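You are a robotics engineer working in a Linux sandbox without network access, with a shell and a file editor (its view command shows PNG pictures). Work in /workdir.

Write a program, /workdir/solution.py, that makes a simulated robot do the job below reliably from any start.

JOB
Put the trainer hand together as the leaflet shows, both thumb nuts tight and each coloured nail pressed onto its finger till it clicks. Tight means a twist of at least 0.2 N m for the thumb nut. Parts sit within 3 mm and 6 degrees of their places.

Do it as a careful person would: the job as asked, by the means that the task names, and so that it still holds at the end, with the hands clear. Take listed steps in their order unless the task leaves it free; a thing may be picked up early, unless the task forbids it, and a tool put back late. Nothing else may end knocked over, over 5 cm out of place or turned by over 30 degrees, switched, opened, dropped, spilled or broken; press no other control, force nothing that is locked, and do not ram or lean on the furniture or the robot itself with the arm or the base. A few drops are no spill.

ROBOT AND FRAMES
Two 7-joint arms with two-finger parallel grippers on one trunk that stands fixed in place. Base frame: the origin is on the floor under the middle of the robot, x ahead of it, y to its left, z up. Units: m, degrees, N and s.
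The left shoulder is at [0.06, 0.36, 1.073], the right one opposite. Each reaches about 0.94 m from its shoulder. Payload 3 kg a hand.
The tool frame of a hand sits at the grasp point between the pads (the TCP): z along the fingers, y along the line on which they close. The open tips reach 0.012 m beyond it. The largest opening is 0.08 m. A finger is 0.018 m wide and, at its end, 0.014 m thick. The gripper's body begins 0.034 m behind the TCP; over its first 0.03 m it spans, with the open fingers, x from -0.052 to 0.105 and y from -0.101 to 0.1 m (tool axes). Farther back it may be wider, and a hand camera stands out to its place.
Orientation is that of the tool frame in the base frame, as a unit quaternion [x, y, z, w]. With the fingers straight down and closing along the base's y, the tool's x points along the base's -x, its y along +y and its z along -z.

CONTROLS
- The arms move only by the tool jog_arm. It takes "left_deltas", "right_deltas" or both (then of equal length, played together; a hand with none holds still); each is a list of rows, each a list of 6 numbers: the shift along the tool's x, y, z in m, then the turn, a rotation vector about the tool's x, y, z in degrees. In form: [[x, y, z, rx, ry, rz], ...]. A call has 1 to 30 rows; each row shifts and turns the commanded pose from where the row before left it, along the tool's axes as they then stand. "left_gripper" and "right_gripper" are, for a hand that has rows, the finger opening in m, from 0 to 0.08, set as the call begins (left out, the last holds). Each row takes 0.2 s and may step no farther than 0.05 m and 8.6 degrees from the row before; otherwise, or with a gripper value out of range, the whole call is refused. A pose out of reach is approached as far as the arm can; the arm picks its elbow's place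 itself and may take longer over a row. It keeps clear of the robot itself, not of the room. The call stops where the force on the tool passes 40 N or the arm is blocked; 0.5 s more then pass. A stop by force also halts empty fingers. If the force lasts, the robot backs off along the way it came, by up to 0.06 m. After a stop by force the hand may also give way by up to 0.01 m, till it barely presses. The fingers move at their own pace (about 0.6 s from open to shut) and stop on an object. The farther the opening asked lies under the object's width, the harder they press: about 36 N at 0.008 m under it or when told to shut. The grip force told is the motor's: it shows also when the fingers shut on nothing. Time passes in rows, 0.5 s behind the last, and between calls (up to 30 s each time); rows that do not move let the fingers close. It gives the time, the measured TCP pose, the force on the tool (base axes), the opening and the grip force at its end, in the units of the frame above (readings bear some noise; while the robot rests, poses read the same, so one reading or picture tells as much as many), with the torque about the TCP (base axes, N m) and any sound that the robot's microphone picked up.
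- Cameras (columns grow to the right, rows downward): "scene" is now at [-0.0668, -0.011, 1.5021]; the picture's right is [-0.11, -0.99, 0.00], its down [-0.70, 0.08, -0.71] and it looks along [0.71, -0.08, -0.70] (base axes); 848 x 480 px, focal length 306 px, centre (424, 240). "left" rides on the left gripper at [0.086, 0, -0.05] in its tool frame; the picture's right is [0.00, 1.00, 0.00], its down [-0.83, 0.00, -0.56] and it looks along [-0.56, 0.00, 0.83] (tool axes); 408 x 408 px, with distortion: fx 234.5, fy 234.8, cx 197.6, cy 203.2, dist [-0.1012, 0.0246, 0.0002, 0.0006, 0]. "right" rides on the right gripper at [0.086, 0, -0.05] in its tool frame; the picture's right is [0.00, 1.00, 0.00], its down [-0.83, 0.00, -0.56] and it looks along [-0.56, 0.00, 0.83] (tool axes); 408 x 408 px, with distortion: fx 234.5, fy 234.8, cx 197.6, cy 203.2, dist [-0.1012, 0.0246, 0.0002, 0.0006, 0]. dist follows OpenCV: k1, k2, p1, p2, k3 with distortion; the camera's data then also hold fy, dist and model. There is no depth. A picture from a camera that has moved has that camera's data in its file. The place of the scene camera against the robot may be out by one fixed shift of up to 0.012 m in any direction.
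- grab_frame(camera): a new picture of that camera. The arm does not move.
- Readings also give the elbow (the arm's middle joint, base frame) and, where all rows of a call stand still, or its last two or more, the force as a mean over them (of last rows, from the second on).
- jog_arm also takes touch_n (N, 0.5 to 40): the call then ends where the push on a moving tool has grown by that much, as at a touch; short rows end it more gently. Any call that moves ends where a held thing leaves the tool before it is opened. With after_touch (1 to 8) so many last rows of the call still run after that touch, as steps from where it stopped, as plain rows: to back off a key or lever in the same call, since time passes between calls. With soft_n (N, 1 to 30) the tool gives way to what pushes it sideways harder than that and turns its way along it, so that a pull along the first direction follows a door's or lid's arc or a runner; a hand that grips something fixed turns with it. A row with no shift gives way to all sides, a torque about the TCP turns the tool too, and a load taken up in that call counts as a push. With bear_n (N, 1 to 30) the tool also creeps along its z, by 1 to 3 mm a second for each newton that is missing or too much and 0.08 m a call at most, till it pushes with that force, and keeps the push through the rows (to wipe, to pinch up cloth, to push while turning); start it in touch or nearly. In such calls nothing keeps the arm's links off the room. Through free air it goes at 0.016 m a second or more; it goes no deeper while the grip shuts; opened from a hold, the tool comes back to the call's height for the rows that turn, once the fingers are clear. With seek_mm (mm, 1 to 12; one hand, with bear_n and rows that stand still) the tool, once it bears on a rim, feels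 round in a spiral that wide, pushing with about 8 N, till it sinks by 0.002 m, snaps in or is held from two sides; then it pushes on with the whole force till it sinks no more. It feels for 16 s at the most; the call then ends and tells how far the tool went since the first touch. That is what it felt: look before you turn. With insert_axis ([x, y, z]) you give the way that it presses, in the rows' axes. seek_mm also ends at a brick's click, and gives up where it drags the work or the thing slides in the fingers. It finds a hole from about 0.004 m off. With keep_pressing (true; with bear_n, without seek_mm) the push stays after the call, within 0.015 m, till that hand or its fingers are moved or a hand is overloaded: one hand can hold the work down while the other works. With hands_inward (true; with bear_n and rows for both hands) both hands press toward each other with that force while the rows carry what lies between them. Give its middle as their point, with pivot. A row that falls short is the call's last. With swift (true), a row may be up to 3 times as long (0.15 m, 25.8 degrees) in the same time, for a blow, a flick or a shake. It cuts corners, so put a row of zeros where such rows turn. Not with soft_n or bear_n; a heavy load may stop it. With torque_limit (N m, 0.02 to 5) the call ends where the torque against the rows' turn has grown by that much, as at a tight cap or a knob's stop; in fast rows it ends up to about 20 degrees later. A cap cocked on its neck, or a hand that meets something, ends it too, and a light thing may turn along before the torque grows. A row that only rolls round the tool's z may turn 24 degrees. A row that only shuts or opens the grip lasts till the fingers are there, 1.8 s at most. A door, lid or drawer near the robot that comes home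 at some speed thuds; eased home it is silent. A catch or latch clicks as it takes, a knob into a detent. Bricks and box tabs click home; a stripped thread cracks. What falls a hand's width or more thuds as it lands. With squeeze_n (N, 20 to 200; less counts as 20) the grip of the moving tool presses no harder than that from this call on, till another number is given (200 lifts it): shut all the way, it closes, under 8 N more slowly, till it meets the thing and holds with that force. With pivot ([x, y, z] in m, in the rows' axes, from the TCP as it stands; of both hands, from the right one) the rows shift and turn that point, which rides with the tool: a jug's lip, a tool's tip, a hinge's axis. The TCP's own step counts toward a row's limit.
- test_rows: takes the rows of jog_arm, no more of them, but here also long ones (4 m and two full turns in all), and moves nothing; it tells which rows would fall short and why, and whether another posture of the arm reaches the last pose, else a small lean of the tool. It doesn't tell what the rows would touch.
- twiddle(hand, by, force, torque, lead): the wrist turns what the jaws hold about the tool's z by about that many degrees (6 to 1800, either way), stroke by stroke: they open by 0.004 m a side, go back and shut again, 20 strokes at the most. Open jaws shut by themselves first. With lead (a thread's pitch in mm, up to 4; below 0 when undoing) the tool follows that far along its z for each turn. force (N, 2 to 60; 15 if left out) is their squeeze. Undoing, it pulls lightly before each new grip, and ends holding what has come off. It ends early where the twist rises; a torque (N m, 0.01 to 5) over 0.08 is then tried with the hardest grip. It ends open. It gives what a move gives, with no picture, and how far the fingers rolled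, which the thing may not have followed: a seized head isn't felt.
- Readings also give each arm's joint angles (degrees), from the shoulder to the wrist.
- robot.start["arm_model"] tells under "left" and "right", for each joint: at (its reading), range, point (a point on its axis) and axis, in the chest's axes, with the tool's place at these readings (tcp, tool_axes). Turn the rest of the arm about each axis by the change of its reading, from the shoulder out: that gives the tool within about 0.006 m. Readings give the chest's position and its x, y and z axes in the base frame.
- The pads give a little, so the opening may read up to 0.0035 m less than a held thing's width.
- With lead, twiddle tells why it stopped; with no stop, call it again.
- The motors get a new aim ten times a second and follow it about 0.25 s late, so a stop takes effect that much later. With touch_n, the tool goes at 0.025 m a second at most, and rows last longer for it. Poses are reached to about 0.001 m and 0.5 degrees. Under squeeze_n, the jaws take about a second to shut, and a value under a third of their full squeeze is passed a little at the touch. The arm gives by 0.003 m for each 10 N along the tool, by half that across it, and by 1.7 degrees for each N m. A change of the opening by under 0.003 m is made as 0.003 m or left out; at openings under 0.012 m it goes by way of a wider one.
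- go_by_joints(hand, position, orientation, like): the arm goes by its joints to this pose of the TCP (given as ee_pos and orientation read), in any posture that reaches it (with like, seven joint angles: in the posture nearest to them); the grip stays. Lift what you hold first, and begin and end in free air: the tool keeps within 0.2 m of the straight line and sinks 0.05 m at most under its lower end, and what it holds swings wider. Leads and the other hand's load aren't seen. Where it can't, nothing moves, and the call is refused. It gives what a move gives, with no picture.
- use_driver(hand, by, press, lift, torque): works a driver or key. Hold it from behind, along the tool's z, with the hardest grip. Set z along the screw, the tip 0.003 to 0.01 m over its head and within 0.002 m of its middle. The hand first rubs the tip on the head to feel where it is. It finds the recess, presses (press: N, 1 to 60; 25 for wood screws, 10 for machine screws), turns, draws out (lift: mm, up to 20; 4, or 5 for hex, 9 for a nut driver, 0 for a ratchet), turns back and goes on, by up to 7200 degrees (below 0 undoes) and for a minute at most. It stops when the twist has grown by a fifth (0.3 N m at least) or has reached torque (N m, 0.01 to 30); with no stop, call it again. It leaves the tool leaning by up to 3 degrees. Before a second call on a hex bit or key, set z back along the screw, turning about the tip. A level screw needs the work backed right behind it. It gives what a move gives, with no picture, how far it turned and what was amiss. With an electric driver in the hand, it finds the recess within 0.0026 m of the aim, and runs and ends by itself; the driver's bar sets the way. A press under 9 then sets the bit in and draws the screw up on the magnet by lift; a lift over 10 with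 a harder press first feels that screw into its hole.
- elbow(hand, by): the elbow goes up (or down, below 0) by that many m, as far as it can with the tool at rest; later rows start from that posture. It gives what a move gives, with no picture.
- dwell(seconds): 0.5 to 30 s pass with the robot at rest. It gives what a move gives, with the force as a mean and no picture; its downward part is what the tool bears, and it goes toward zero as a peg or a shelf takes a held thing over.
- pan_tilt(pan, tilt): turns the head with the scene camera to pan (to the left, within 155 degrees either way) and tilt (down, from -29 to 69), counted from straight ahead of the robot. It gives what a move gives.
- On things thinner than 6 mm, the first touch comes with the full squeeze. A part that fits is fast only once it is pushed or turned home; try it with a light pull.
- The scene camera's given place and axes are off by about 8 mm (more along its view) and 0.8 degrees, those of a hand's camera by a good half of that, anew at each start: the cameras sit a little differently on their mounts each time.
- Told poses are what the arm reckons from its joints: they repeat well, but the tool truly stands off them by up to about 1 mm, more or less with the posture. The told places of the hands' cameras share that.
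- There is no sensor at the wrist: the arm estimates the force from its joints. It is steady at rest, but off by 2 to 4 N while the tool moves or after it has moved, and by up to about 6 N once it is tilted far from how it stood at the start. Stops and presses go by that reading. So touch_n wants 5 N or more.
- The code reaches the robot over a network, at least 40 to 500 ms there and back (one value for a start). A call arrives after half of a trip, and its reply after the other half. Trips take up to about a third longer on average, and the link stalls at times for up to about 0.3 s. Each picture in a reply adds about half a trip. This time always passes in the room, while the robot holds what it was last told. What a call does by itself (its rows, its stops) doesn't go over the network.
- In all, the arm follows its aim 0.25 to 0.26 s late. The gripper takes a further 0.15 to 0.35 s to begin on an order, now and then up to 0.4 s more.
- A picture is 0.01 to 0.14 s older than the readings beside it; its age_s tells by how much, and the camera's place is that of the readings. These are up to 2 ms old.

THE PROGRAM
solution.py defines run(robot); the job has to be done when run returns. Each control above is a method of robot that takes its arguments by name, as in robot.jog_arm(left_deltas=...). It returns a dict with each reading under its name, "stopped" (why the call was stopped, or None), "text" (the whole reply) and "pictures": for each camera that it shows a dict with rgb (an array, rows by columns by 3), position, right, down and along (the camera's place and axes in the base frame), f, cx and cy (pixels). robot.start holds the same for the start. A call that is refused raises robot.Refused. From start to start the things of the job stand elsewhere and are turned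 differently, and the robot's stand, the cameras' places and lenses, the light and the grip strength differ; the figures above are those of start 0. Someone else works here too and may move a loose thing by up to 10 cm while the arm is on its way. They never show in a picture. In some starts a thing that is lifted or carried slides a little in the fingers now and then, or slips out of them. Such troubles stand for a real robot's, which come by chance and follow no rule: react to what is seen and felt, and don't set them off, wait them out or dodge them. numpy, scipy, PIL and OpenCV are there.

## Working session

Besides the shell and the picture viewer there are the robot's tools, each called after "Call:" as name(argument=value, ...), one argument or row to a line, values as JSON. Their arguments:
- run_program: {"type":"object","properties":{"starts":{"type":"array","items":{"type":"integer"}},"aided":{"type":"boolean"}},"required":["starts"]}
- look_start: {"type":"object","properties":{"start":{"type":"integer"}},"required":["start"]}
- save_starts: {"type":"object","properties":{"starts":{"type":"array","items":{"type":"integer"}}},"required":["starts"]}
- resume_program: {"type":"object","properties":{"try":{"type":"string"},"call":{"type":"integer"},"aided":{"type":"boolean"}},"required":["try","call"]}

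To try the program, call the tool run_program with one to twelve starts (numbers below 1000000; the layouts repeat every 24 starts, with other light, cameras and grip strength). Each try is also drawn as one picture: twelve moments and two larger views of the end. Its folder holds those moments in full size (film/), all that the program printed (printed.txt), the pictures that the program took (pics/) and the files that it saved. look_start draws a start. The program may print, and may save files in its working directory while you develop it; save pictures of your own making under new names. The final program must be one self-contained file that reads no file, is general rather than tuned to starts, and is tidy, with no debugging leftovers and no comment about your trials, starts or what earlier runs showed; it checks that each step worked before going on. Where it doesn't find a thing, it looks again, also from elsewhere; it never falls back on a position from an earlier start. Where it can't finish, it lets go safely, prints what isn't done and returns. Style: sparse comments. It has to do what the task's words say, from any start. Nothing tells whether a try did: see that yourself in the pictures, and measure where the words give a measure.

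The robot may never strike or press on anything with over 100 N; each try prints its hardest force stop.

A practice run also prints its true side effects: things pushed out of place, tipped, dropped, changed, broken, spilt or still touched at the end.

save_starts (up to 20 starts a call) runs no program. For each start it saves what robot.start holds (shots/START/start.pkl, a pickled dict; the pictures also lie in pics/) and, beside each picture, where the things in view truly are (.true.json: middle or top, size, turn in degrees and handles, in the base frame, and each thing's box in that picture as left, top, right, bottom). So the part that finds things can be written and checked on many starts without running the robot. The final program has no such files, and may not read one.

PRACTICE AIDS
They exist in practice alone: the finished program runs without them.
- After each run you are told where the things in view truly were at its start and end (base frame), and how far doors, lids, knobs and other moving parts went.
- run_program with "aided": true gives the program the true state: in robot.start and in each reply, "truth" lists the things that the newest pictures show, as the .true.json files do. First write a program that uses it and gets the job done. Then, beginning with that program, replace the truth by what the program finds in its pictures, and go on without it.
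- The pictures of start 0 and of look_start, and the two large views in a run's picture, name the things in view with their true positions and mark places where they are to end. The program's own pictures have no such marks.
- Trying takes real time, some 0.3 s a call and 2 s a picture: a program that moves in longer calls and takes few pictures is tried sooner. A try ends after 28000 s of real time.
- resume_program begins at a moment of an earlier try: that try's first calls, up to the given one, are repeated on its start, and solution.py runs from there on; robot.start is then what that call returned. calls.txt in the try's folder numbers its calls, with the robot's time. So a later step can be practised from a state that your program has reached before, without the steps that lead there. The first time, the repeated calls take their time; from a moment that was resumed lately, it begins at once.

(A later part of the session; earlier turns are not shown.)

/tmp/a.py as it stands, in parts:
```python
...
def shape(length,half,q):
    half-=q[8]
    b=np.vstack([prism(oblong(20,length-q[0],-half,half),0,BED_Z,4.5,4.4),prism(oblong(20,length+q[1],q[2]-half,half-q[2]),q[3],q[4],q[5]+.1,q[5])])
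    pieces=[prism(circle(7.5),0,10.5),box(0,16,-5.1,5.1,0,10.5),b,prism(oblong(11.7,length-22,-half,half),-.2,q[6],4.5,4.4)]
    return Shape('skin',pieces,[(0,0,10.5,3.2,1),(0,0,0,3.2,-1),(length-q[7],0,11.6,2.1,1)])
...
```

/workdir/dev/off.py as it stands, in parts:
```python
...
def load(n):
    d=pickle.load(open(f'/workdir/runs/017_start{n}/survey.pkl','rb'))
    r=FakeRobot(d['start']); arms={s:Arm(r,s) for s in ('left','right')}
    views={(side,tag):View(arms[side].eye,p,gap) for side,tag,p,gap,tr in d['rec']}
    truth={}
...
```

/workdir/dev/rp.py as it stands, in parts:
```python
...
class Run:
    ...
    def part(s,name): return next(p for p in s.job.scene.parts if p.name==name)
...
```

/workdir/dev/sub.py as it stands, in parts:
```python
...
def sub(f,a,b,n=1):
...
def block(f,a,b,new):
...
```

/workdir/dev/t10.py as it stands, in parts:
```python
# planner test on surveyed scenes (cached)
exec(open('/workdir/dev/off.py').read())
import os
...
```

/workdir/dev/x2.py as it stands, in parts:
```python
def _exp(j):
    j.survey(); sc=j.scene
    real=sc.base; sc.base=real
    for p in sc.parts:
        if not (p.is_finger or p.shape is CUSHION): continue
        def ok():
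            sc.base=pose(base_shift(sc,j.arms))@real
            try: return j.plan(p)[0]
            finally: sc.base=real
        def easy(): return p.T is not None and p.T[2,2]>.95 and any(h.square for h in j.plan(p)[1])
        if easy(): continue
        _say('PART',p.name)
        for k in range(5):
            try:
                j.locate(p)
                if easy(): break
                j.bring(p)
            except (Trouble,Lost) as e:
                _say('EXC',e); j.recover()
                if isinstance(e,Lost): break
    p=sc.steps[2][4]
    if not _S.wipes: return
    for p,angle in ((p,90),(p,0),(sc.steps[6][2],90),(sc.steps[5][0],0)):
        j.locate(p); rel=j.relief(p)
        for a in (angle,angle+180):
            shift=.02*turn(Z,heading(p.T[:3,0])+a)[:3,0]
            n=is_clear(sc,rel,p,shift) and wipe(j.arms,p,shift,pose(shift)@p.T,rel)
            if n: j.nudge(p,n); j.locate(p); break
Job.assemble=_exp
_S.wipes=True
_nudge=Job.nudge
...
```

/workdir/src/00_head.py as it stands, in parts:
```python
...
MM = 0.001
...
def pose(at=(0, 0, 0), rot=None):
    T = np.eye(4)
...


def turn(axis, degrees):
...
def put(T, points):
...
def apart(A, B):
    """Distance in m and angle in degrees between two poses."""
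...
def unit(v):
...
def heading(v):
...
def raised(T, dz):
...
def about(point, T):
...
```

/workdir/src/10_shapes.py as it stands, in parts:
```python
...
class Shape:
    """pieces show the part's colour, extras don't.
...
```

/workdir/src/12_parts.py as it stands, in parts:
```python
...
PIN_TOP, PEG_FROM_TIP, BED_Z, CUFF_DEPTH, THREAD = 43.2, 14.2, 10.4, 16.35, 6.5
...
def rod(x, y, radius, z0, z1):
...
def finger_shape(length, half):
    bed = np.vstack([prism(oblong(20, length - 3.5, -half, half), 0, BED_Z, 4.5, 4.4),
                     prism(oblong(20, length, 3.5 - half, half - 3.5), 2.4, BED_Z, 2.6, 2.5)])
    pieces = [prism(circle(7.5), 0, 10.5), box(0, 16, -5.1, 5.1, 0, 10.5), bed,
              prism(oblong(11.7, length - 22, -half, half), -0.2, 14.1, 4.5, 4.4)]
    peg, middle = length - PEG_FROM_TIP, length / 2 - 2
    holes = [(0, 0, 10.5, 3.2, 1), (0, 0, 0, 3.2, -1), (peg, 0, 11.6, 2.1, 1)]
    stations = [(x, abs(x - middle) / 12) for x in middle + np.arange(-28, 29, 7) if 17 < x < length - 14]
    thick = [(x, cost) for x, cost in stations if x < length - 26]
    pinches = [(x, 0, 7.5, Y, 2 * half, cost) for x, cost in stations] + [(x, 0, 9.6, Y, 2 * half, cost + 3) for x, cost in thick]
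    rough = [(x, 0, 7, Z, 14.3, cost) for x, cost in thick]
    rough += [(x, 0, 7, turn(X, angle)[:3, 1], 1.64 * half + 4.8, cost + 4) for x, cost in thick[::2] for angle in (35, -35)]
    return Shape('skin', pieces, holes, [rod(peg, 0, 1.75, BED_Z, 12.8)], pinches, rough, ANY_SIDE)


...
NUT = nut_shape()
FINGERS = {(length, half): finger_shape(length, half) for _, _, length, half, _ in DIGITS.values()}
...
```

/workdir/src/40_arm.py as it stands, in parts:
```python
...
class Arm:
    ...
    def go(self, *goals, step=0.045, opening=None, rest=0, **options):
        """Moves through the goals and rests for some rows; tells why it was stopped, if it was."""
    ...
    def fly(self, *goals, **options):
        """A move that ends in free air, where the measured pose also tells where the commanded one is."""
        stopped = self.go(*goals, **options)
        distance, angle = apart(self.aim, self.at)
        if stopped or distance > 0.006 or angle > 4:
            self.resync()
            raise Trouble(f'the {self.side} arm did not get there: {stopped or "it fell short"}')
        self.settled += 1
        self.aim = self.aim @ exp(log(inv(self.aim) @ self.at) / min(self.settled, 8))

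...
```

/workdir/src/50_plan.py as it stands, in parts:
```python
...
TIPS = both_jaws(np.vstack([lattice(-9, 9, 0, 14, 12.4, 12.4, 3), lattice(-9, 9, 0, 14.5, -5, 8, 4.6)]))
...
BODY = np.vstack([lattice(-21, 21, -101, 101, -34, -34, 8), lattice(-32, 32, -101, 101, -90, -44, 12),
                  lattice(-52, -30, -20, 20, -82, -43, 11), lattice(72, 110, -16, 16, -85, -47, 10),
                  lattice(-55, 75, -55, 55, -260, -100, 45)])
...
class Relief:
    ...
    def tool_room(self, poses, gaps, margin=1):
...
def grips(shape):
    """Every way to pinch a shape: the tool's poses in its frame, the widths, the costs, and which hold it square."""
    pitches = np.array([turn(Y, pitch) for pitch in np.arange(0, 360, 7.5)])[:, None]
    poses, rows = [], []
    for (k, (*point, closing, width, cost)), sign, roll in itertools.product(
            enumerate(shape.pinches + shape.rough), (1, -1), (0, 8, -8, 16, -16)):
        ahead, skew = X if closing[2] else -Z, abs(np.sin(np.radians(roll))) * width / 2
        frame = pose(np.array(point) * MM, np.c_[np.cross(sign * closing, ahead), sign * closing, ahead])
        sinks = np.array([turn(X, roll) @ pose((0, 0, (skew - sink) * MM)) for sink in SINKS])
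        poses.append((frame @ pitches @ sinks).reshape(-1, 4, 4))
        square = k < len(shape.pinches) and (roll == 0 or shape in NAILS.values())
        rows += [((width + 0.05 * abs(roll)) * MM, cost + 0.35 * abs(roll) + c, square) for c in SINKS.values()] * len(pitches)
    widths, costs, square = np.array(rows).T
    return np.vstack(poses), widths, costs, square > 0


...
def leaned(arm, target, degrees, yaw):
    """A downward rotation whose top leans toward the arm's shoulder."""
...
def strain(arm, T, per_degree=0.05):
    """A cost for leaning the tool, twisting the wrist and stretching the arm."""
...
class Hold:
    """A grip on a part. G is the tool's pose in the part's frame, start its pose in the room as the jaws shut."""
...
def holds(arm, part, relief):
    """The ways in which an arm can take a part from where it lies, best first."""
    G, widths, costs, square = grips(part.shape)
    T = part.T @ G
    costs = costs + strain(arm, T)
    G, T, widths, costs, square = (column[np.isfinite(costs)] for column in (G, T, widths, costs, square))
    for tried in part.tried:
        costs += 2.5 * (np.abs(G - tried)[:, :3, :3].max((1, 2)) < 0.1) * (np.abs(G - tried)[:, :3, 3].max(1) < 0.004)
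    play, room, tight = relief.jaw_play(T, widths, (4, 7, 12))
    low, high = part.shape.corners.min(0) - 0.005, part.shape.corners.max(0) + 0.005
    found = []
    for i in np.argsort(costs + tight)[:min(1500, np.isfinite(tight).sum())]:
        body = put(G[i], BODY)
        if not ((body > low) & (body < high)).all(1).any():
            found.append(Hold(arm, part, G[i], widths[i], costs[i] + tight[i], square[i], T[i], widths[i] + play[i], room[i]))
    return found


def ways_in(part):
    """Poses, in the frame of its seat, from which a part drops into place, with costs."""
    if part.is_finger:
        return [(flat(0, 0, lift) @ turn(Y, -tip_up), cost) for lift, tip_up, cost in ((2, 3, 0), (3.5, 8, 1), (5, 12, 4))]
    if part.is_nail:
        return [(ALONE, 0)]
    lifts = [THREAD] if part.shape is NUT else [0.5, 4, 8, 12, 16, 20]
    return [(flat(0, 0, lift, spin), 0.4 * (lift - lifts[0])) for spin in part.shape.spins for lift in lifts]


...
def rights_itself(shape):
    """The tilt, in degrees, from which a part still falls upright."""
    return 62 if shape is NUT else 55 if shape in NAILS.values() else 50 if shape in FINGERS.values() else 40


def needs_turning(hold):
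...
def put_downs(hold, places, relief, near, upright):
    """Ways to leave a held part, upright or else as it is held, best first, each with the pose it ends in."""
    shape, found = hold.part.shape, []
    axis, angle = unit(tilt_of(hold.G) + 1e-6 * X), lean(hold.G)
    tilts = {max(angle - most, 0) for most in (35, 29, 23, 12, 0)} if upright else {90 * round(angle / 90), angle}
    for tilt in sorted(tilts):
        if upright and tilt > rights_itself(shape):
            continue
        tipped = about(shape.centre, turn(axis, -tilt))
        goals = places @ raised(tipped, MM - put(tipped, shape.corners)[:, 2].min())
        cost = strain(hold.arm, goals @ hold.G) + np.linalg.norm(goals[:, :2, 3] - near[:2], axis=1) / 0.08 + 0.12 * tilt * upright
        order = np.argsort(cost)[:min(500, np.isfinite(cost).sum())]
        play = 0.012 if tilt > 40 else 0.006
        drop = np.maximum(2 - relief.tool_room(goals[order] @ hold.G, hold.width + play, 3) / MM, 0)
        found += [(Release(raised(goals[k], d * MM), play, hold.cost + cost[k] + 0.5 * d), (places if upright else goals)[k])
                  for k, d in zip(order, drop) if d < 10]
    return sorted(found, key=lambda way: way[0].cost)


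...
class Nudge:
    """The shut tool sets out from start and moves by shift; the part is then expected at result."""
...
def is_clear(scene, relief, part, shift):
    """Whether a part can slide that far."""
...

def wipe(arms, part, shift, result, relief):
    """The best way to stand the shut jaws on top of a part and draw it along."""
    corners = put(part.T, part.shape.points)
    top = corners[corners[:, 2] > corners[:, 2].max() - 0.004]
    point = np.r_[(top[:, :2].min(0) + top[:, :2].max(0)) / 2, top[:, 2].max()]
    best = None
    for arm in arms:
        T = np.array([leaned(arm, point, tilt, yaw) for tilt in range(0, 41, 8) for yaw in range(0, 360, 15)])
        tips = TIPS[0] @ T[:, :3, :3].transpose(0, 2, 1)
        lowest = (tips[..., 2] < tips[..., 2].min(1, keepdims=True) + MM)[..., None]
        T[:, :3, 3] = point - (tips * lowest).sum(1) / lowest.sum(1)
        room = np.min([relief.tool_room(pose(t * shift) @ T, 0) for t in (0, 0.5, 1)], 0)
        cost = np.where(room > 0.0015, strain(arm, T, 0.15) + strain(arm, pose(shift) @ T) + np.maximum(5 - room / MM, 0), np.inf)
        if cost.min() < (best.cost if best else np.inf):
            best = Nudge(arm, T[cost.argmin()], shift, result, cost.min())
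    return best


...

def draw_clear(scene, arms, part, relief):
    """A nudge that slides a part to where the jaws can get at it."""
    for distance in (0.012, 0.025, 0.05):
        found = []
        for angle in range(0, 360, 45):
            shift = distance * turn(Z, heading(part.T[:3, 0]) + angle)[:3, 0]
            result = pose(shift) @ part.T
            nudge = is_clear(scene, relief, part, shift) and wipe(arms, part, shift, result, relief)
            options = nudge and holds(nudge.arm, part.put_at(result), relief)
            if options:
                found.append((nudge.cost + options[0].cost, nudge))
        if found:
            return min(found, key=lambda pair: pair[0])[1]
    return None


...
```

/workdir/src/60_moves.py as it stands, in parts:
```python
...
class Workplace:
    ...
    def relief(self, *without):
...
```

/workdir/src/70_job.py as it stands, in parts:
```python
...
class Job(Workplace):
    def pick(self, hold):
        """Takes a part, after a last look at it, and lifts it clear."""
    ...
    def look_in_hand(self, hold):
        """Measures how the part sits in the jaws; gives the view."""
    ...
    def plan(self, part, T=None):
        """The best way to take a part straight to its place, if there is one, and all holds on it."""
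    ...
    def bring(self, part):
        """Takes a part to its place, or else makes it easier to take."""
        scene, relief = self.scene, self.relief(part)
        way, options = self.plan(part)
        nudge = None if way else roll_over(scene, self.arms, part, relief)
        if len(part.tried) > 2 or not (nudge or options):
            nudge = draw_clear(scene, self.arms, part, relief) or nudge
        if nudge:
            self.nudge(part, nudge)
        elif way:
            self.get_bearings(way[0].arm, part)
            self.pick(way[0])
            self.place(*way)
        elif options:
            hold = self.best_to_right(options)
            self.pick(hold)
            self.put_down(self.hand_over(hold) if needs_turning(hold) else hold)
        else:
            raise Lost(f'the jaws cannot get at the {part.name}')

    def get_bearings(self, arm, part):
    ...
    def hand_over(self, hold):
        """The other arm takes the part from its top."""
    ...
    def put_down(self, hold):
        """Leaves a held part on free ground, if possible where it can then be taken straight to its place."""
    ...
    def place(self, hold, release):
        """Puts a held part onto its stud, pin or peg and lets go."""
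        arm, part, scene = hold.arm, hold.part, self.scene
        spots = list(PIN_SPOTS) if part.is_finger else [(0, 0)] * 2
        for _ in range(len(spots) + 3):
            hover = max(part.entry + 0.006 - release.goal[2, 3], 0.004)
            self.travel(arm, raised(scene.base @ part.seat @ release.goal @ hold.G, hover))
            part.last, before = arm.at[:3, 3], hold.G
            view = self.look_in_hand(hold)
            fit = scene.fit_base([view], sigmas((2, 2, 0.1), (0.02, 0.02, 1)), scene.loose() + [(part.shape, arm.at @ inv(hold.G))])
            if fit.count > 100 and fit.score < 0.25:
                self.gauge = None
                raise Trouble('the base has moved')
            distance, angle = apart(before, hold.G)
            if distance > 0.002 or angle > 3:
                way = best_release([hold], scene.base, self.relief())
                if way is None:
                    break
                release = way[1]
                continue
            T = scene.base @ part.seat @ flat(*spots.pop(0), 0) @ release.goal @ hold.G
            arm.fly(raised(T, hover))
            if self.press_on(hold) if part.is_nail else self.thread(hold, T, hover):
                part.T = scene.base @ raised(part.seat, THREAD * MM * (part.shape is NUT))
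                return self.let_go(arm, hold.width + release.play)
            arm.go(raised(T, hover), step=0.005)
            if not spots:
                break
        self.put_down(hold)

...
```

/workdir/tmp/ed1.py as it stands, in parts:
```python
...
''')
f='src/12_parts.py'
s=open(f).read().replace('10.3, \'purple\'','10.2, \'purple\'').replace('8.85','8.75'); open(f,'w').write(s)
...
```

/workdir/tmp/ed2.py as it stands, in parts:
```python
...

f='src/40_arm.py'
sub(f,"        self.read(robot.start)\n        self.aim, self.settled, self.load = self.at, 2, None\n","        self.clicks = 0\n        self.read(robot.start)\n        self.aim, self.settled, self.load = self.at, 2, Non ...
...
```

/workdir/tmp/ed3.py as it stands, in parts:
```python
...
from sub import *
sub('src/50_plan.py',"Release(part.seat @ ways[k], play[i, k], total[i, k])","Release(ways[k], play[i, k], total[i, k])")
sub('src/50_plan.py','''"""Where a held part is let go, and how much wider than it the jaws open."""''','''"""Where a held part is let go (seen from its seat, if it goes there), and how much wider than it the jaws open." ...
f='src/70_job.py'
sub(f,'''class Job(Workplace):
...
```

View /workdir/tmp/m.png

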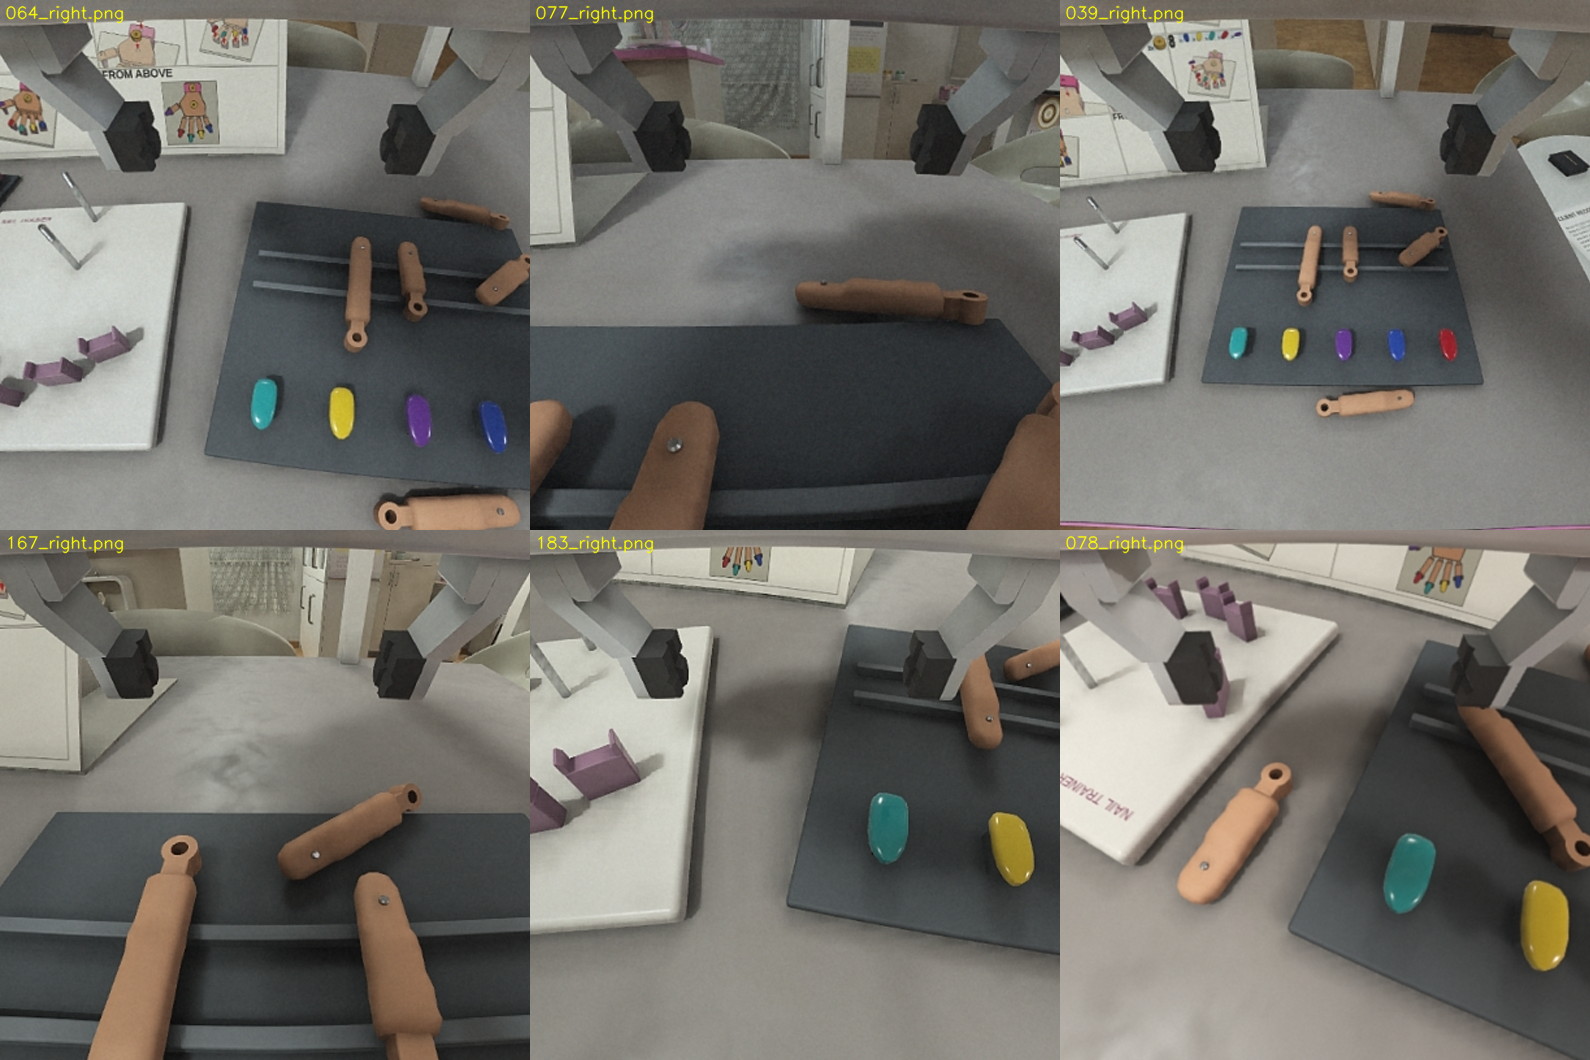

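```bash
cd /workdir && python3 - <<'EOF'
import pickle, numpy as np
np.set_printoptions(precision=4,suppress=True,linewidth=200)
d=pickle.load(open('runs/022_start8/rec.pkl','rb'))
for i in range(62,69):
    n,k,r=d['rec'][i]
    rows=k.get('right_deltas')
    print(i+1,n,{a:b for a,b in k.items() if 'deltas' not in a},None if rows is None else (len(rows),np.sum(rows,0)),'->',r.get('right_ee_pos'),r.get('right_orientation'),r.get('right_force'),r.get('right_joint angles'),r.get('stopped'),[ (a,b) for a,b in r.items() if a not in ('stopped','truth','pictures','time_s') and not a.startswith(('left','right','chest','head'))])
EOF
```

```text
63 grab_frame {'camera': 'right'} None -> None None None None None [('taken', '')]
64 jog_arm {'right_gripper': 0.0} (4, array([ 0.008 , -0.0529,  0.0384,  0.2853,  0.0095, -2.3109])) -> [0.9081, -0.4038, 0.7872] [0.0, 0.978, -0.009, 0.207] [-1.5, 0.3, 0.4] [0.6, 70.9, -5.9, 55.1, 9.2, 30.4, -7.1] None []
65 jog_arm {'touch_n': 5} (8, array([ 0.0061,  0.0003,  0.0137,  0.0256, -0.0084, -0.0053])) -> [0.9088, -0.4035, 0.7756] [0.0, 0.978, -0.009, 0.209] [-0.3, -1.0, 3.5] [0.4, 72.9, -5.8, 53.3, 9.2, 30.1, -7.0] None []
66 jog_arm {'bear_n': 5} (7, array([ 0.0176,  0.0054, -0.0079, -0.    , -0.    , -0.    ])) -> [0.8913, -0.3992, 0.7788] [0.001, 0.977, -0.012, 0.212] [-0.2, -1.7, 9.6] [1.4, 67.2, -5.8, 64.0, 9.4, 24.6, -7.4] None []
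67 jog_arm {} (1, array([-0.0104, -0.0006, -0.0227, -0.    ,  0.    ,  0.    ])) -> [0.8893, -0.398, 0.7951] [0.001, 0.978, -0.012, 0.208] [-1.5, -1.0, -0.4] [1.7, 64.6, -6.0, 66.1, 9.3, 25.7, -7.2] None []
68 jog_arm {} None -> [0.8895, -0.3981, 0.7954] [0.001, 0.978, -0.012, 0.208] [-1.6, -1.2, -0.4] [1.7, 64.5, -6.0, 66.1, 9.3, 25.7, -7.2] None []
69 jog_arm {} (1, array([-0.0047, -0.0003, -0.0104, -0.    , -0.    , -0.    ])) -> [0.8893, -0.3981, 0.8062] [0.001, 0.978, -0.012, 0.207] [-1.2, -0.8, -1.0] [1.7, 63.1, -6.1, 67.1, 9.2, 26.2, -7.2] None []
```

```bash
cd /workdir && cat > tmp/ed4.py <<'EOF'
import sys; sys.path.insert(0,'/workdir/dev')
from sub import *
f='src/40_arm.py'
sub(f,'''        stopped = self.go(*goals, **options)
        distance, angle = apart(self.aim, self.at)
        if stopped or distance > 0.006 or angle > 4:''','''        slack = 0.006 if self.settled else 0.015
        stopped = self.go(*goals, **options)
        distance, angle = apart(self.aim, self.at)
        if stopped or distance > slack or angle > 4:''')
f='src/12_parts.py'
sub(f,"""    return Shape('skin', pieces, holes, [rod(peg""","""    rough += [(*put(turn(Z, angle), (-5, 0, 6.5)), turn(Z, angle)[:3, 1], 15, 5) for angle in (20, -20, 40, -40)]
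    return Shape('skin', pieces, holes, [rod(peg""")
f='src/50_plan.py'
sub(f,'''    widths, costs, square = np.array(rows).T
    return np.vstack(poses), widths, costs, square > 0
''','''    G, (widths, costs, square) = np.vstack(poses), np.array(rows).T
    return G, widths, costs, square > 0


def fouls(shape, G, gap):
    """Whether the gripper at G would run into the part that it is to take."""
    points = put(G, np.vstack([BODY, TIPS[0] + np.outer(TIPS[1], Y) * gap]))
    low, high = shape.corners.min(0) - 0.005, shape.corners.max(0) + 0.005
    near = np.flatnonzero(((points > low) & (points < high)).all(1))
    return (near < len(BODY)).any() or any((points[near] @ solid.normals.T < solid.offsets).all(1).any() for solid in shape.pieces)
''')
block(f,"    low, high = part.shape.corners.min(0) - 0.005, part.shape.corners.max(0) + 0.005\n    found = []","def ways_in",'''    return [Hold(arm, part, G[i], widths[i], costs[i] + tight[i], square[i], T[i], widths[i] + play[i], room[i])
            for i in np.argsort(costs + tight)[:min(1500, np.isfinite(tight).sum())] if not fouls(part.shape, G[i], widths[i] + 0.002)]


''')
sub(f,"50 if shape in FINGERS.values() else 40","42 if shape in FINGERS.values() else 40")
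sub(f,"for k, d in zip(order, drop) if d < 10]","for k, d in zip(order, drop) if d < (6 if tilt > 20 else 10)]")
block(f,"def wipe(","def draw_clear",'''def wipe(arms, part, shift, result, relief, by_edge=False):
    """The best way to stand the shut jaws, or just their rear edge, on top of a part and draw it along."""
    corners, ahead = put(part.T, part.shape.points), unit(shift)
    top = corners[corners[:, 2] > corners[:, 2].max() - 0.004]
    point = np.r_[(top[:, :2].min(0) + top[:, :2].max(0)) / 2, top[:, 2].max()]
    best = None
    for arm in arms:
        yaws = heading(ahead) + np.arange(0, 360, 90 if by_edge else 15)
        T = np.array([leaned(arm, point, tilt, yaw) for tilt in range(0, 41, 4) for yaw in yaws])
        tips = TIPS[0] @ T[:, :3, :3].transpose(0, 2, 1)
        lowest = tips[..., 2] < tips[..., 2].min(1, keepdims=True) + MM
        middle = (tips * lowest[..., None]).sum(1) / lowest.sum(1)[:, None]
        rear = np.where(lowest, (tips - middle[:, None]) @ ahead, 0).min(1)
        T[:, :3, 3] = point - middle + by_edge * np.outer(0.0005 - rear, ahead)
        room = np.min([relief.tool_room(pose(t * shift) @ T, 0) for t in (0, 0.5, 1)], 0)
        cost = np.where(room > 0.0015, strain(arm, T, 0.15) + strain(arm, pose(shift) @ T) + np.maximum(5 - room / MM, 0), np.inf)
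        if cost.min() < (best.cost if best else np.inf):
            best = Nudge(arm, T[cost.argmin()], shift, result, cost.min())
    return best


def roll_over(scene, arms, part, relief):
    """A nudge that tips a part from its side onto its underside."""
    up = part.T[:3, 2]
    ahead = unit(-up * (1, 1, 0))
    if abs(up[2]) > 0.4 or 90 not in part.shape.rests or not is_clear(scene, relief, part, 0.017 * ahead):
        return None
    result = pose(0.013 * ahead) @ about(part.centre, turn(np.cross(Z, ahead), 90)) @ part.T
    return wipe(arms, part, 0.014 * ahead, result, relief, by_edge=True)


''')
f='src/70_job.py'
sub(f,"""            self.pick(hold)
            self.put_down(self.hand_over(hold) if needs_turning(hold) else hold)
""","""            self.pick(hold)
            if not hold.square:
                self.look_in_hand(hold)
            self.put_down(self.hand_over(hold) if needs_turning(hold) else hold)
""")
sub(f,"                part.T = scene.base @ raised(part.seat, THREAD * MM * (part.shape is NUT))\n","                part.T, part.tried = scene.base @ raised(part.seat, THREAD * MM * (part.shape is NUT)), []\n")
f='dev/x2.py'
sub(f,"_S.wipes=True","_S.wipes=False")
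sub(f,"                j.bring(p)\n","                if j.plan(p)[0]: break\n                j.bring(p)\n")
sub(f,"for k in range(5):","for k in range(7):")
EOF
python3 tmp/ed4.py && ./mk.sh dev/trace.py dev/x2.py && time python3 dev/t10.py 5 8 17 2 3 2>&1 | grep "NO DIR\|==" | cut -c1-230
```

```text
2148 solution.py
== 5 shift [-35.  40.] stud stretch [np.float64(0.666), np.float64(0.707)] 0.2s
  ring finger   NO DIRECT up 1.00 [0, 0] [] [None, array([-11.,  -5.,   0.])] 1.1s
== 8 shift [-70. -20.] stud stretch [np.float64(0.642), np.float64(0.697)] 0.1s
  ring finger   NO DIRECT up 0.96 [0, 4] ['r G(-10,8,15) lean 32 roll 0 play 12 room 0.7 c13.0'] [None, None] 0.1s
== 17 shift [-85. -70.] stud stretch [np.float64(0.583), np.float64(0.536)] 0.2s
  thumb         NO DIRECT up -0.89 [0, 0] [] [None, array([-8., -9.,  0.])] 1.3s
  ring finger   NO DIRECT up -0.99 [0, 48] ['r G(-9,-3,-4) lean 16 roll 0 play 12 room 2.5 c8.5'] [None, None] 0.1s
== 2 shift [-95.  50.] stud stretch [np.float64(0.645), np.float64(0.695)] 0.1s
  ring finger   NO DIRECT up -0.10 [3, 283] ['l G(11,-9,7) lean 37 roll -90 play 4 room 0.3 c14.8', 'r G(39,-11,7) lean 6 roll 90 play 12 room 1.7 c3.0'] [None, None] 0.2s
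== 3 shift [-110.   15.] stud stretch [np.float64(0.629), np.float64(0.68)] 0.1s
  ring finger   NO DIRECT up 0.02 [0, 92] ['r G(54,-10,7) lean 8 roll 90 play 4 room 2.1 c6.6'] [None, None] 0.2s
real	0m36.693s
user	0m41.486s
sys	0m0.325s
```

Call:
run_program(
  starts=[2,21,8,5,1,13,22],
  aided=true,
)

```text
start 2: the program ran to its end; ended at 159 s after 73 calls; force stops 0; side effects: none; picture: runs/023_start2/film.png
truly, at the start (base frame, m): trainer hand base middle [0.768, -0.022, 0.777], turned -92.0 degrees; hand cushion middle [0.827, 0.192, 0.76], turned -93.0 degrees; trainer palm middle [0.83, 0.281, 0.766], turned -93.0 degrees; trainer hand back middle [0.835, 0.382, 0.76], turned -93.0 degrees; wrist cuff middle [0.659, 0.373, 0.755], turned 127.0 degrees; trainer thumb middle [0.81, -0.36, 0.762], turned -90.0 degrees; trainer medium finger middle [0.777, -0.152, 0.749], turned 178.0 degrees; trainer long finger middle [0.811, -0.26, 0.763], turned -90.0 degrees; trainer medium finger middle [0.638, -0.36, 0.748], turned -5.0 degrees; trainer short finger middle [0.809, -0.31, 0.762], turned -90.0 degrees; thumb nut middle [0.717, 0.267, 0.755], turned 34.0 degrees; thumb nut middle [0.713, 0.205, 0.755], turned 0.0 degrees; purple trainer nail middle [0.701, -0.31, 0.763], turned -90.0 degrees; red trainer nail middle [0.701, -0.41, 0.763], turned -90.0 degrees; teal trainer nail middle [0.701, -0.21, 0.763], turned -90.0 degrees; yellow trainer nail middle [0.701, -0.26, 0.763], turned -90.0 degrees
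truly, at the end (base frame, m): trainer hand base middle [0.768, -0.022, 0.777], turned -92.0 degrees; hand cushion middle [0.827, 0.192, 0.76], turned -93.0 degrees; trainer palm middle [0.83, 0.281, 0.766], turned -93.0 degrees; trainer hand back middle [0.835, 0.382, 0.76], turned -93.0 degrees; wrist cuff middle [0.659, 0.373, 0.755], turned 127.0 degrees; trainer thumb middle [0.81, -0.36, 0.762], turned -90.0 degrees; trainer medium finger middle [0.624, 0.001, 0.748], turned 179.0 degrees; trainer long finger middle [0.811, -0.26, 0.763], turned -90.0 degrees; trainer medium finger middle [0.638, -0.36, 0.748], turned -5.0 degrees; trainer short finger middle [0.81, -0.31, 0.762], turned -90.0 degrees; thumb nut middle [0.717, 0.267, 0.755], turned 34.0 degrees; thumb nut middle [0.713, 0.205, 0.755], turned 0.0 degrees; purple trainer nail middle [0.702, -0.31, 0.763], turned -90.0 degrees; red trainer nail middle [0.701, -0.41, 0.763], turned -90.0 degrees; teal trainer nail middle [0.702, -0.21, 0.763], turned -90.0 degrees; yellow trainer nail middle [0.702, -0.26, 0.763], turned -90.0 degrees
truly, parts that move: pink mailer front wall turns from 90 (shut) to 0 (open) degrees: 0 at the start, 0 to 0 on the way, 0 at the end; pink mailer right front ear turns from 90 (shut) to 0 (open) degrees: -0 at the start, -0 to -0 on the way, -0 at the end; pink mailer left front ear turns from 90 (shut) to 0 (open) degrees: -0 at the start, -0 to -0 on the way, -0 at the end
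Not done: cushion, palm, thumb, little finger, middle finger, index finger, ring finger, back, cuff, front nut, rear nut, purple nail, blue nail, teal nail, red nail, yellow nail
sim 159 s, cpu 43 s, calls 73

start 21: the program ran to its end; ended at 183 s after 91 calls; force stops 0; side effects: none; picture: runs/023_start21/film.png
truly, at the start (base frame, m): trainer hand base middle [0.742, 0.026, 0.777], turned -91.0 degrees; hand cushion middle [0.83, 0.218, 0.76], turned -90.0 degrees; trainer palm middle [0.828, 0.307, 0.766], turned -90.0 degrees; trainer hand back middle [0.828, 0.408, 0.76], turned -90.0 degrees; wrist cuff middle [0.727, 0.428, 0.758], turned -17.0 degrees; trainer thumb middle [0.638, -0.286, 0.748], turned -154.0 degrees; trainer medium finger middle [0.71, -0.106, 0.749], turned 176.0 degrees; trainer long finger middle [0.789, -0.229, 0.762], turned 77.0 degrees; trainer medium finger middle [0.8, -0.366, 0.763], turned -94.0 degrees; trainer short finger middle [0.79, -0.296, 0.763], turned 132.0 degrees; thumb nut middle [0.675, 0.291, 0.755], turned 113.0 degrees; thumb nut middle [0.652, 0.401, 0.747], turned 9.0 degrees; purple trainer nail middle [0.698, -0.259, 0.763], turned -94.0 degrees; red trainer nail middle [0.691, -0.359, 0.763], turned -94.0 degrees; teal trainer nail middle [0.704, -0.16, 0.763], turned -94.0 degrees; yellow trainer nail middle [0.701, -0.21, 0.763], turned -94.0 degrees
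truly, at the end (base frame, m): trainer hand base middle [0.742, 0.026, 0.777], turned -91.0 degrees; hand cushion middle [0.83, 0.218, 0.76], turned -90.0 degrees; trainer palm middle [0.828, 0.307, 0.766], turned -90.0 degrees; trainer hand back middle [0.828, 0.408, 0.76], turned -90.0 degrees; wrist cuff middle [0.727, 0.428, 0.758], turned -17.0 degrees; trainer thumb middle [0.638, -0.286, 0.748], turned -154.0 degrees; trainer medium finger middle [0.75, 0.052, 0.762], turned -91.0 degrees; trainer long finger middle [0.789, -0.229, 0.762], turned 77.0 degrees; trainer medium finger middle [0.8, -0.366, 0.763], turned -94.0 degrees; trainer short finger middle [0.79, -0.296, 0.763], turned 132.0 degrees; thumb nut middle [0.675, 0.291, 0.755], turned 113.0 degrees; thumb nut middle [0.652, 0.401, 0.747], turned 9.0 degrees; purple trainer nail middle [0.698, -0.259, 0.763], turned -94.0 degrees; red trainer nail middle [0.691, -0.359, 0.763], turned -94.0 degrees; teal trainer nail middle [0.704, -0.16, 0.763], turned -94.0 degrees; yellow trainer nail middle [0.701, -0.21, 0.763], turned -94.0 degrees
truly, parts that move: pink mailer right front ear turns from 90 (shut) to 0 (open) degrees: -0 at the start, -0 to -0 on the way, -0 at the end; pink mailer front wall turns from 90 (shut) to 0 (open) degrees: 0 at the start, 0 to 0 on the way, 0 at the end
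Not done: cushion, palm, thumb, little finger, middle finger, index finger, ring finger, back, cuff, front nut, rear nut, purple nail, blue nail, teal nail, red nail, yellow nail
sim 183 s, cpu 47 s, calls 91

start 8: the program ran to its end; ended at 153 s after 78 calls; force stops 0; side effects: none; picture: runs/023_start8/film.png
truly, at the start (base frame, m): trainer hand base middle [0.756, -0.026, 0.777], turned -80.0 degrees; hand cushion middle [0.842, 0.147, 0.76], turned -89.0 degrees; trainer palm middle [0.839, 0.236, 0.766], turned -89.0 degrees; trainer hand back middle [0.837, 0.337, 0.76], turned -89.0 degrees; wrist cuff middle [0.652, 0.295, 0.75], turned -100.0 degrees; trainer thumb middle [0.821, -0.405, 0.763], turned -141.0 degrees; trainer medium finger middle [0.91, -0.393, 0.752], turned 163.0 degrees; trainer long finger middle [0.796, -0.274, 0.763], turned 85.0 degrees; trainer medium finger middle [0.651, -0.33, 0.748], turned 7.0 degrees; trainer short finger middle [0.811, -0.319, 0.762], turned 89.0 degrees; thumb nut middle [0.748, 0.305, 0.755], turned -135.0 degrees; thumb nut middle [0.654, 0.198, 0.747], turned -149.0 degrees; purple trainer nail middle [0.701, -0.31, 0.763], turned -90.0 degrees; red trainer nail middle [0.701, -0.41, 0.763], turned -90.0 degrees; teal trainer nail middle [0.701, -0.21, 0.763], turned -90.0 degrees; yellow trainer nail middle [0.701, -0.26, 0.763], turned -90.0 degrees
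truly, at the end (base frame, m): trainer hand base middle [0.756, -0.026, 0.777], turned -80.0 degrees; hand cushion middle [0.842, 0.147, 0.76], turned -89.0 degrees; trainer palm middle [0.839, 0.236, 0.766], turned -89.0 degrees; trainer hand back middle [0.837, 0.337, 0.76], turned -89.0 degrees; wrist cuff middle [0.652, 0.295, 0.75], turned -100.0 degrees; trainer thumb middle [0.821, -0.405, 0.763], turned -141.0 degrees; trainer medium finger middle [0.923, -0.373, 0.75], turned 170.0 degrees; trainer long finger middle [0.796, -0.274, 0.763], turned 85.0 degrees; trainer medium finger middle [0.651, -0.33, 0.748], turned 7.0 degrees; trainer short finger middle [0.811, -0.319, 0.762], turned 89.0 degrees; thumb nut middle [0.748, 0.305, 0.755], turned -135.0 degrees; thumb nut middle [0.654, 0.198, 0.747], turned -149.0 degrees; purple trainer nail middle [0.701, -0.31, 0.763], turned -90.0 degrees; red trainer nail middle [0.701, -0.41, 0.763], turned -90.0 degrees; teal trainer nail middle [0.701, -0.21, 0.763], turned -90.0 degrees; yellow trainer nail middle [0.701, -0.26, 0.763], turned -90.0 degrees
Not done: cushion, palm, thumb, little finger, middle finger, index finger, ring finger, back, cuff, front nut, rear nut, purple nail, blue nail, teal nail, red nail, yellow nail
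sim 153 s, cpu 44 s, calls 78

start 5: the program ran to its end; ended at 124 s after 60 calls; force stops 0; side effects: none; picture: runs/023_start5/film.png
truly, at the start (base frame, m): trainer hand base middle [0.734, -0.016, 0.777], turned -71.0 degrees; hand cushion middle [0.839, 0.196, 0.76], turned -86.0 degrees; trainer palm middle [0.831, 0.285, 0.766], turned -86.0 degrees; trainer hand back middle [0.823, 0.386, 0.76], turned -86.0 degrees; wrist cuff middle [0.681, 0.379, 0.758], turned 91.0 degrees; trainer thumb middle [0.798, -0.416, 0.761], turned -26.0 degrees; trainer medium finger middle [0.903, -0.334, 0.756], turned -154.0 degrees; trainer long finger middle [0.822, -0.266, 0.763], turned -89.0 degrees; trainer medium finger middle [0.644, -0.366, 0.748], turned 177.0 degrees; trainer short finger middle [0.82, -0.341, 0.763], turned 88.0 degrees; thumb nut middle [0.677, 0.259, 0.755], turned -152.0 degrees; thumb nut middle [0.73, 0.285, 0.755], turned 157.0 degrees; purple trainer nail middle [0.713, -0.317, 0.763], turned -89.0 degrees; teal trainer nail middle [0.712, -0.217, 0.763], turned -89.0 degrees; yellow trainer nail middle [0.712, -0.267, 0.763], turned -89.0 degrees; blue trainer nail middle [0.713, -0.367, 0.763], turned -89.0 degrees
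truly, at the end (base frame, m): trainer hand base middle [0.734, -0.016, 0.777], turned -71.0 degrees; hand cushion middle [0.839, 0.196, 0.76], turned -86.0 degrees; trainer palm middle [0.831, 0.285, 0.766], turned -86.0 degrees; trainer hand back middle [0.823, 0.386, 0.76], turned -86.0 degrees; wrist cuff middle [0.681, 0.379, 0.758], turned 91.0 degrees; trainer thumb middle [0.798, -0.416, 0.761], turned -26.0 degrees; trainer medium finger middle [0.896, -0.331, 0.756], turned -147.0 degrees; trainer long finger middle [0.822, -0.266, 0.763], turned -89.0 degrees; trainer medium finger middle [0.644, -0.366, 0.748], turned 177.0 degrees; trainer short finger middle [0.82, -0.341, 0.763], turned 88.0 degrees; thumb nut middle [0.677, 0.259, 0.755], turned -152.0 degrees; thumb nut middle [0.73, 0.285, 0.755], turned 157.0 degrees; purple trainer nail middle [0.713, -0.317, 0.763], turned -89.0 degrees; red trainer nail middle [0.714, -0.417, 0.763], turned -89.0 degrees; teal trainer nail middle [0.712, -0.217, 0.763], turned -89.0 degrees; yellow trainer nail middle [0.712, -0.267, 0.763], turned -89.0 degrees
truly, parts that move: pink mailer front wall turns from 90 (shut) to 0 (open) degrees: 0 at the start, 0 to 0 on the way, 0 at the end; pink mailer right front ear turns from 90 (shut) to 0 (open) degrees: -0 at the start, -0 to -0 on the way, -0 at the end; pink mailer left front ear turns from 90 (shut) to 0 (open) degrees: -0 at the start, -0 to -0 on the way, -0 at the end; nail bar stool seat turns from 0 (shut) to 360 (open) degrees: 0 at the start, 0 to 0 on the way, 0 at the end
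Not done: cushion, palm, thumb, little finger, middle finger, index finger, ring finger, back, cuff, front nut, rear nut, purple nail, blue nail, teal nail, red nail, yellow nail
sim 124 s, cpu 41 s, calls 60

start 1: the program ran to its end; ended at 135 s after 65 calls; force stops 0; side effects: none; picture: runs/023_start1/film.png
truly, at the start (base frame, m): trainer hand base middle [0.738, 0.029, 0.777], turned -70.0 degrees; hand cushion middle [0.83, 0.218, 0.76], turned -90.0 degrees; trainer palm middle [0.828, 0.307, 0.766], turned -90.0 degrees; trainer hand back middle [0.828, 0.408, 0.76], turned -90.0 degrees; wrist cuff middle [0.716, 0.373, 0.758], turned 81.0 degrees; trainer thumb middle [0.814, -0.32, 0.762], turned -86.0 degrees; trainer medium finger middle [0.877, -0.295, 0.756], turned 11.0 degrees; trainer long finger middle [0.809, -0.22, 0.763], turned -86.0 degrees; trainer medium finger middle [0.818, -0.37, 0.763], turned -86.0 degrees; trainer short finger middle [0.811, -0.27, 0.762], turned -86.0 degrees; thumb nut middle [0.713, 0.294, 0.755], turned 84.0 degrees; thumb nut middle [0.675, 0.465, 0.749], turned 34.0 degrees; purple trainer nail middle [0.703, -0.277, 0.763], turned -86.0 degrees; red trainer nail middle [0.709, -0.377, 0.763], turned -86.0 degrees; teal trainer nail middle [0.697, -0.178, 0.763], turned -86.0 degrees; yellow trainer nail middle [0.7, -0.227, 0.763], turned -86.0 degrees
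truly, at the end (base frame, m): trainer hand base middle [0.738, 0.029, 0.777], turned -70.0 degrees; hand cushion middle [0.83, 0.218, 0.76], turned -90.0 degrees; trainer palm middle [0.828, 0.307, 0.766], turned -90.0 degrees; trainer hand back middle [0.828, 0.408, 0.76], turned -90.0 degrees; wrist cuff middle [0.716, 0.373, 0.758], turned 81.0 degrees; trainer thumb middle [0.814, -0.32, 0.762], turned -86.0 degrees; trainer medium finger middle [0.73, 0.025, 0.762], turned 30.0 degrees; trainer long finger middle [0.809, -0.22, 0.763], turned -86.0 degrees; trainer medium finger middle [0.818, -0.37, 0.763], turned -86.0 degrees; trainer short finger middle [0.811, -0.27, 0.762], turned -86.0 degrees; thumb nut middle [0.713, 0.294, 0.755], turned 84.0 degrees; thumb nut middle [0.675, 0.465, 0.749], turned 34.0 degrees; purple trainer nail middle [0.703, -0.277, 0.763], turned -86.0 degrees; red trainer nail middle [0.709, -0.377, 0.763], turned -86.0 degrees; teal trainer nail middle [0.697, -0.178, 0.763], turned -86.0 degrees; yellow trainer nail middle [0.7, -0.227, 0.763], turned -86.0 degrees
Not done: cushion, palm, thumb, little finger, middle finger, index finger, ring finger, back, cuff, front nut, rear nut, purple nail, blue nail, teal nail, red nail, yellow nail
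sim 135 s, cpu 42 s, calls 65

start 13: the program ran to its end; ended at 146 s after 68 calls; force stops 0; side effects: none; picture: runs/023_start13/film.png
truly, at the start (base frame, m): trainer hand base middle [0.739, 0.034, 0.777], turned -91.0 degrees; hand cushion middle [0.83, 0.218, 0.76], turned -90.0 degrees; trainer palm middle [0.828, 0.307, 0.766], turned -90.0 degrees; trainer hand back middle [0.828, 0.408, 0.76], turned -90.0 degrees; wrist cuff middle [0.657, 0.308, 0.755], turned 163.0 degrees; trainer thumb middle [0.81, -0.31, 0.762], turned -90.0 degrees; trainer medium finger middle [0.851, -0.126, 0.755], turned 34.0 degrees; trainer long finger middle [0.811, -0.21, 0.763], turned -90.0 degrees; trainer medium finger middle [0.652, -0.315, 0.748], turned 177.0 degrees; trainer short finger middle [0.809, -0.26, 0.762], turned -90.0 degrees; thumb nut middle [0.653, 0.389, 0.747], turned 162.0 degrees; thumb nut middle [0.737, 0.371, 0.755], turned -26.0 degrees; purple trainer nail middle [0.701, -0.26, 0.763], turned -90.0 degrees; red trainer nail middle [0.701, -0.36, 0.763], turned -90.0 degrees; teal trainer nail middle [0.701, -0.16, 0.763], turned -90.0 degrees; yellow trainer nail middle [0.701, -0.21, 0.763], turned -90.0 degrees
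truly, at the end (base frame, m): trainer hand base middle [0.739, 0.034, 0.777], turned -91.0 degrees; hand cushion middle [0.83, 0.218, 0.76], turned -90.0 degrees; trainer palm middle [0.828, 0.307, 0.766], turned -90.0 degrees; trainer hand back middle [0.828, 0.408, 0.76], turned -90.0 degrees; wrist cuff middle [0.657, 0.308, 0.755], turned 163.0 degrees; trainer thumb middle [0.81, -0.31, 0.762], turned -90.0 degrees; trainer medium finger middle [0.63, -0.127, 0.748], turned 4.0 degrees; trainer long finger middle [0.811, -0.21, 0.763], turned -90.0 degrees; trainer medium finger middle [0.652, -0.315, 0.748], turned 177.0 degrees; trainer short finger middle [0.809, -0.26, 0.762], turned -90.0 degrees; thumb nut middle [0.653, 0.389, 0.747], turned 162.0 degrees; thumb nut middle [0.737, 0.371, 0.755], turned -26.0 degrees; purple trainer nail middle [0.701, -0.26, 0.763], turned -90.0 degrees; red trainer nail middle [0.701, -0.36, 0.763], turned -90.0 degrees; teal trainer nail middle [0.701, -0.16, 0.763], turned -90.0 degrees; yellow trainer nail middle [0.701, -0.21, 0.763], turned -90.0 degrees
truly, parts that move: pink mailer front wall turns from 90 (shut) to 0 (open) degrees: 0 at the start, 0 to 0 on the way, 0 at the end; pink mailer right front ear turns from 90 (shut) to 0 (open) degrees: -0 at the start, -0 to -0 on the way, -0 at the end
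Not done: cushion, palm, thumb, little finger, middle finger, index finger, ring finger, back, cuff, front nut, rear nut, purple nail, blue nail, teal nail, red nail, yellow nail
sim 146 s, cpu 44 s, calls 68

start 22: the program ran to its end; ended at 132 s after 65 calls; force stops 0; side effects: none; picture: runs/023_start22/film.png
truly, at the start (base frame, m): trainer hand base middle [0.774, -0.008, 0.777], turned -101.0 degrees; hand cushion middle [0.831, 0.162, 0.76], turned -90.0 degrees; trainer palm middle [0.829, 0.251, 0.766], turned -90.0 degrees; trainer hand back middle [0.83, 0.352, 0.76], turned -90.0 degrees; wrist cuff middle [0.677, 0.407, 0.755], turned -76.0 degrees; trainer thumb middle [0.64, -0.357, 0.748], turned -11.0 degrees; trainer medium finger middle [0.886, -0.338, 0.755], turned -161.0 degrees; trainer long finger middle [0.736, -0.291, 0.756], turned 176.0 degrees; trainer medium finger middle [0.819, -0.379, 0.763], turned -146.0 degrees; trainer short finger middle [0.806, -0.289, 0.762], turned -139.0 degrees; thumb nut middle [0.741, 0.315, 0.755], turned 145.0 degrees; thumb nut middle [0.693, 0.175, 0.755], turned -63.0 degrees; purple trainer nail middle [0.694, -0.3, 0.763], turned -89.0 degrees; red trainer nail middle [0.695, -0.4, 0.763], turned -89.0 degrees; teal trainer nail middle [0.693, -0.2, 0.763], turned -89.0 degrees; yellow trainer nail middle [0.693, -0.25, 0.763], turned -89.0 degrees
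truly, at the end (base frame, m): trainer hand base middle [0.774, -0.008, 0.777], turned -101.0 degrees; hand cushion middle [0.831, 0.162, 0.76], turned -90.0 degrees; trainer palm middle [0.829, 0.251, 0.766], turned -90.0 degrees; trainer hand back middle [0.83, 0.352, 0.76], turned -90.0 degrees; wrist cuff middle [0.677, 0.407, 0.755], turned -76.0 degrees; trainer thumb middle [0.64, -0.357, 0.748], turned -11.0 degrees; trainer medium finger middle [0.63, 0.025, 0.748], turned -180.0 degrees; trainer long finger middle [0.736, -0.291, 0.756], turned 176.0 degrees; trainer medium finger middle [0.819, -0.379, 0.763], turned -146.0 degrees; trainer short finger middle [0.806, -0.289, 0.762], turned -139.0 degrees; thumb nut middle [0.741, 0.315, 0.755], turned 145.0 degrees; thumb nut middle [0.693, 0.175, 0.755], turned -63.0 degrees; purple trainer nail middle [0.694, -0.3, 0.763], turned -89.0 degrees; red trainer nail middle [0.695, -0.4, 0.763], turned -89.0 degrees; teal trainer nail middle [0.693, -0.2, 0.763], turned -89.0 degrees; yellow trainer nail middle [0.693, -0.25, 0.763], turned -89.0 degrees
Not done: cushion, palm, thumb, little finger, middle finger, index finger, ring finger, back, cuff, front nut, rear nut, purple nail, blue nail, teal nail, red nail, yellow nail
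sim 132 s, cpu 46 s, calls 65
```

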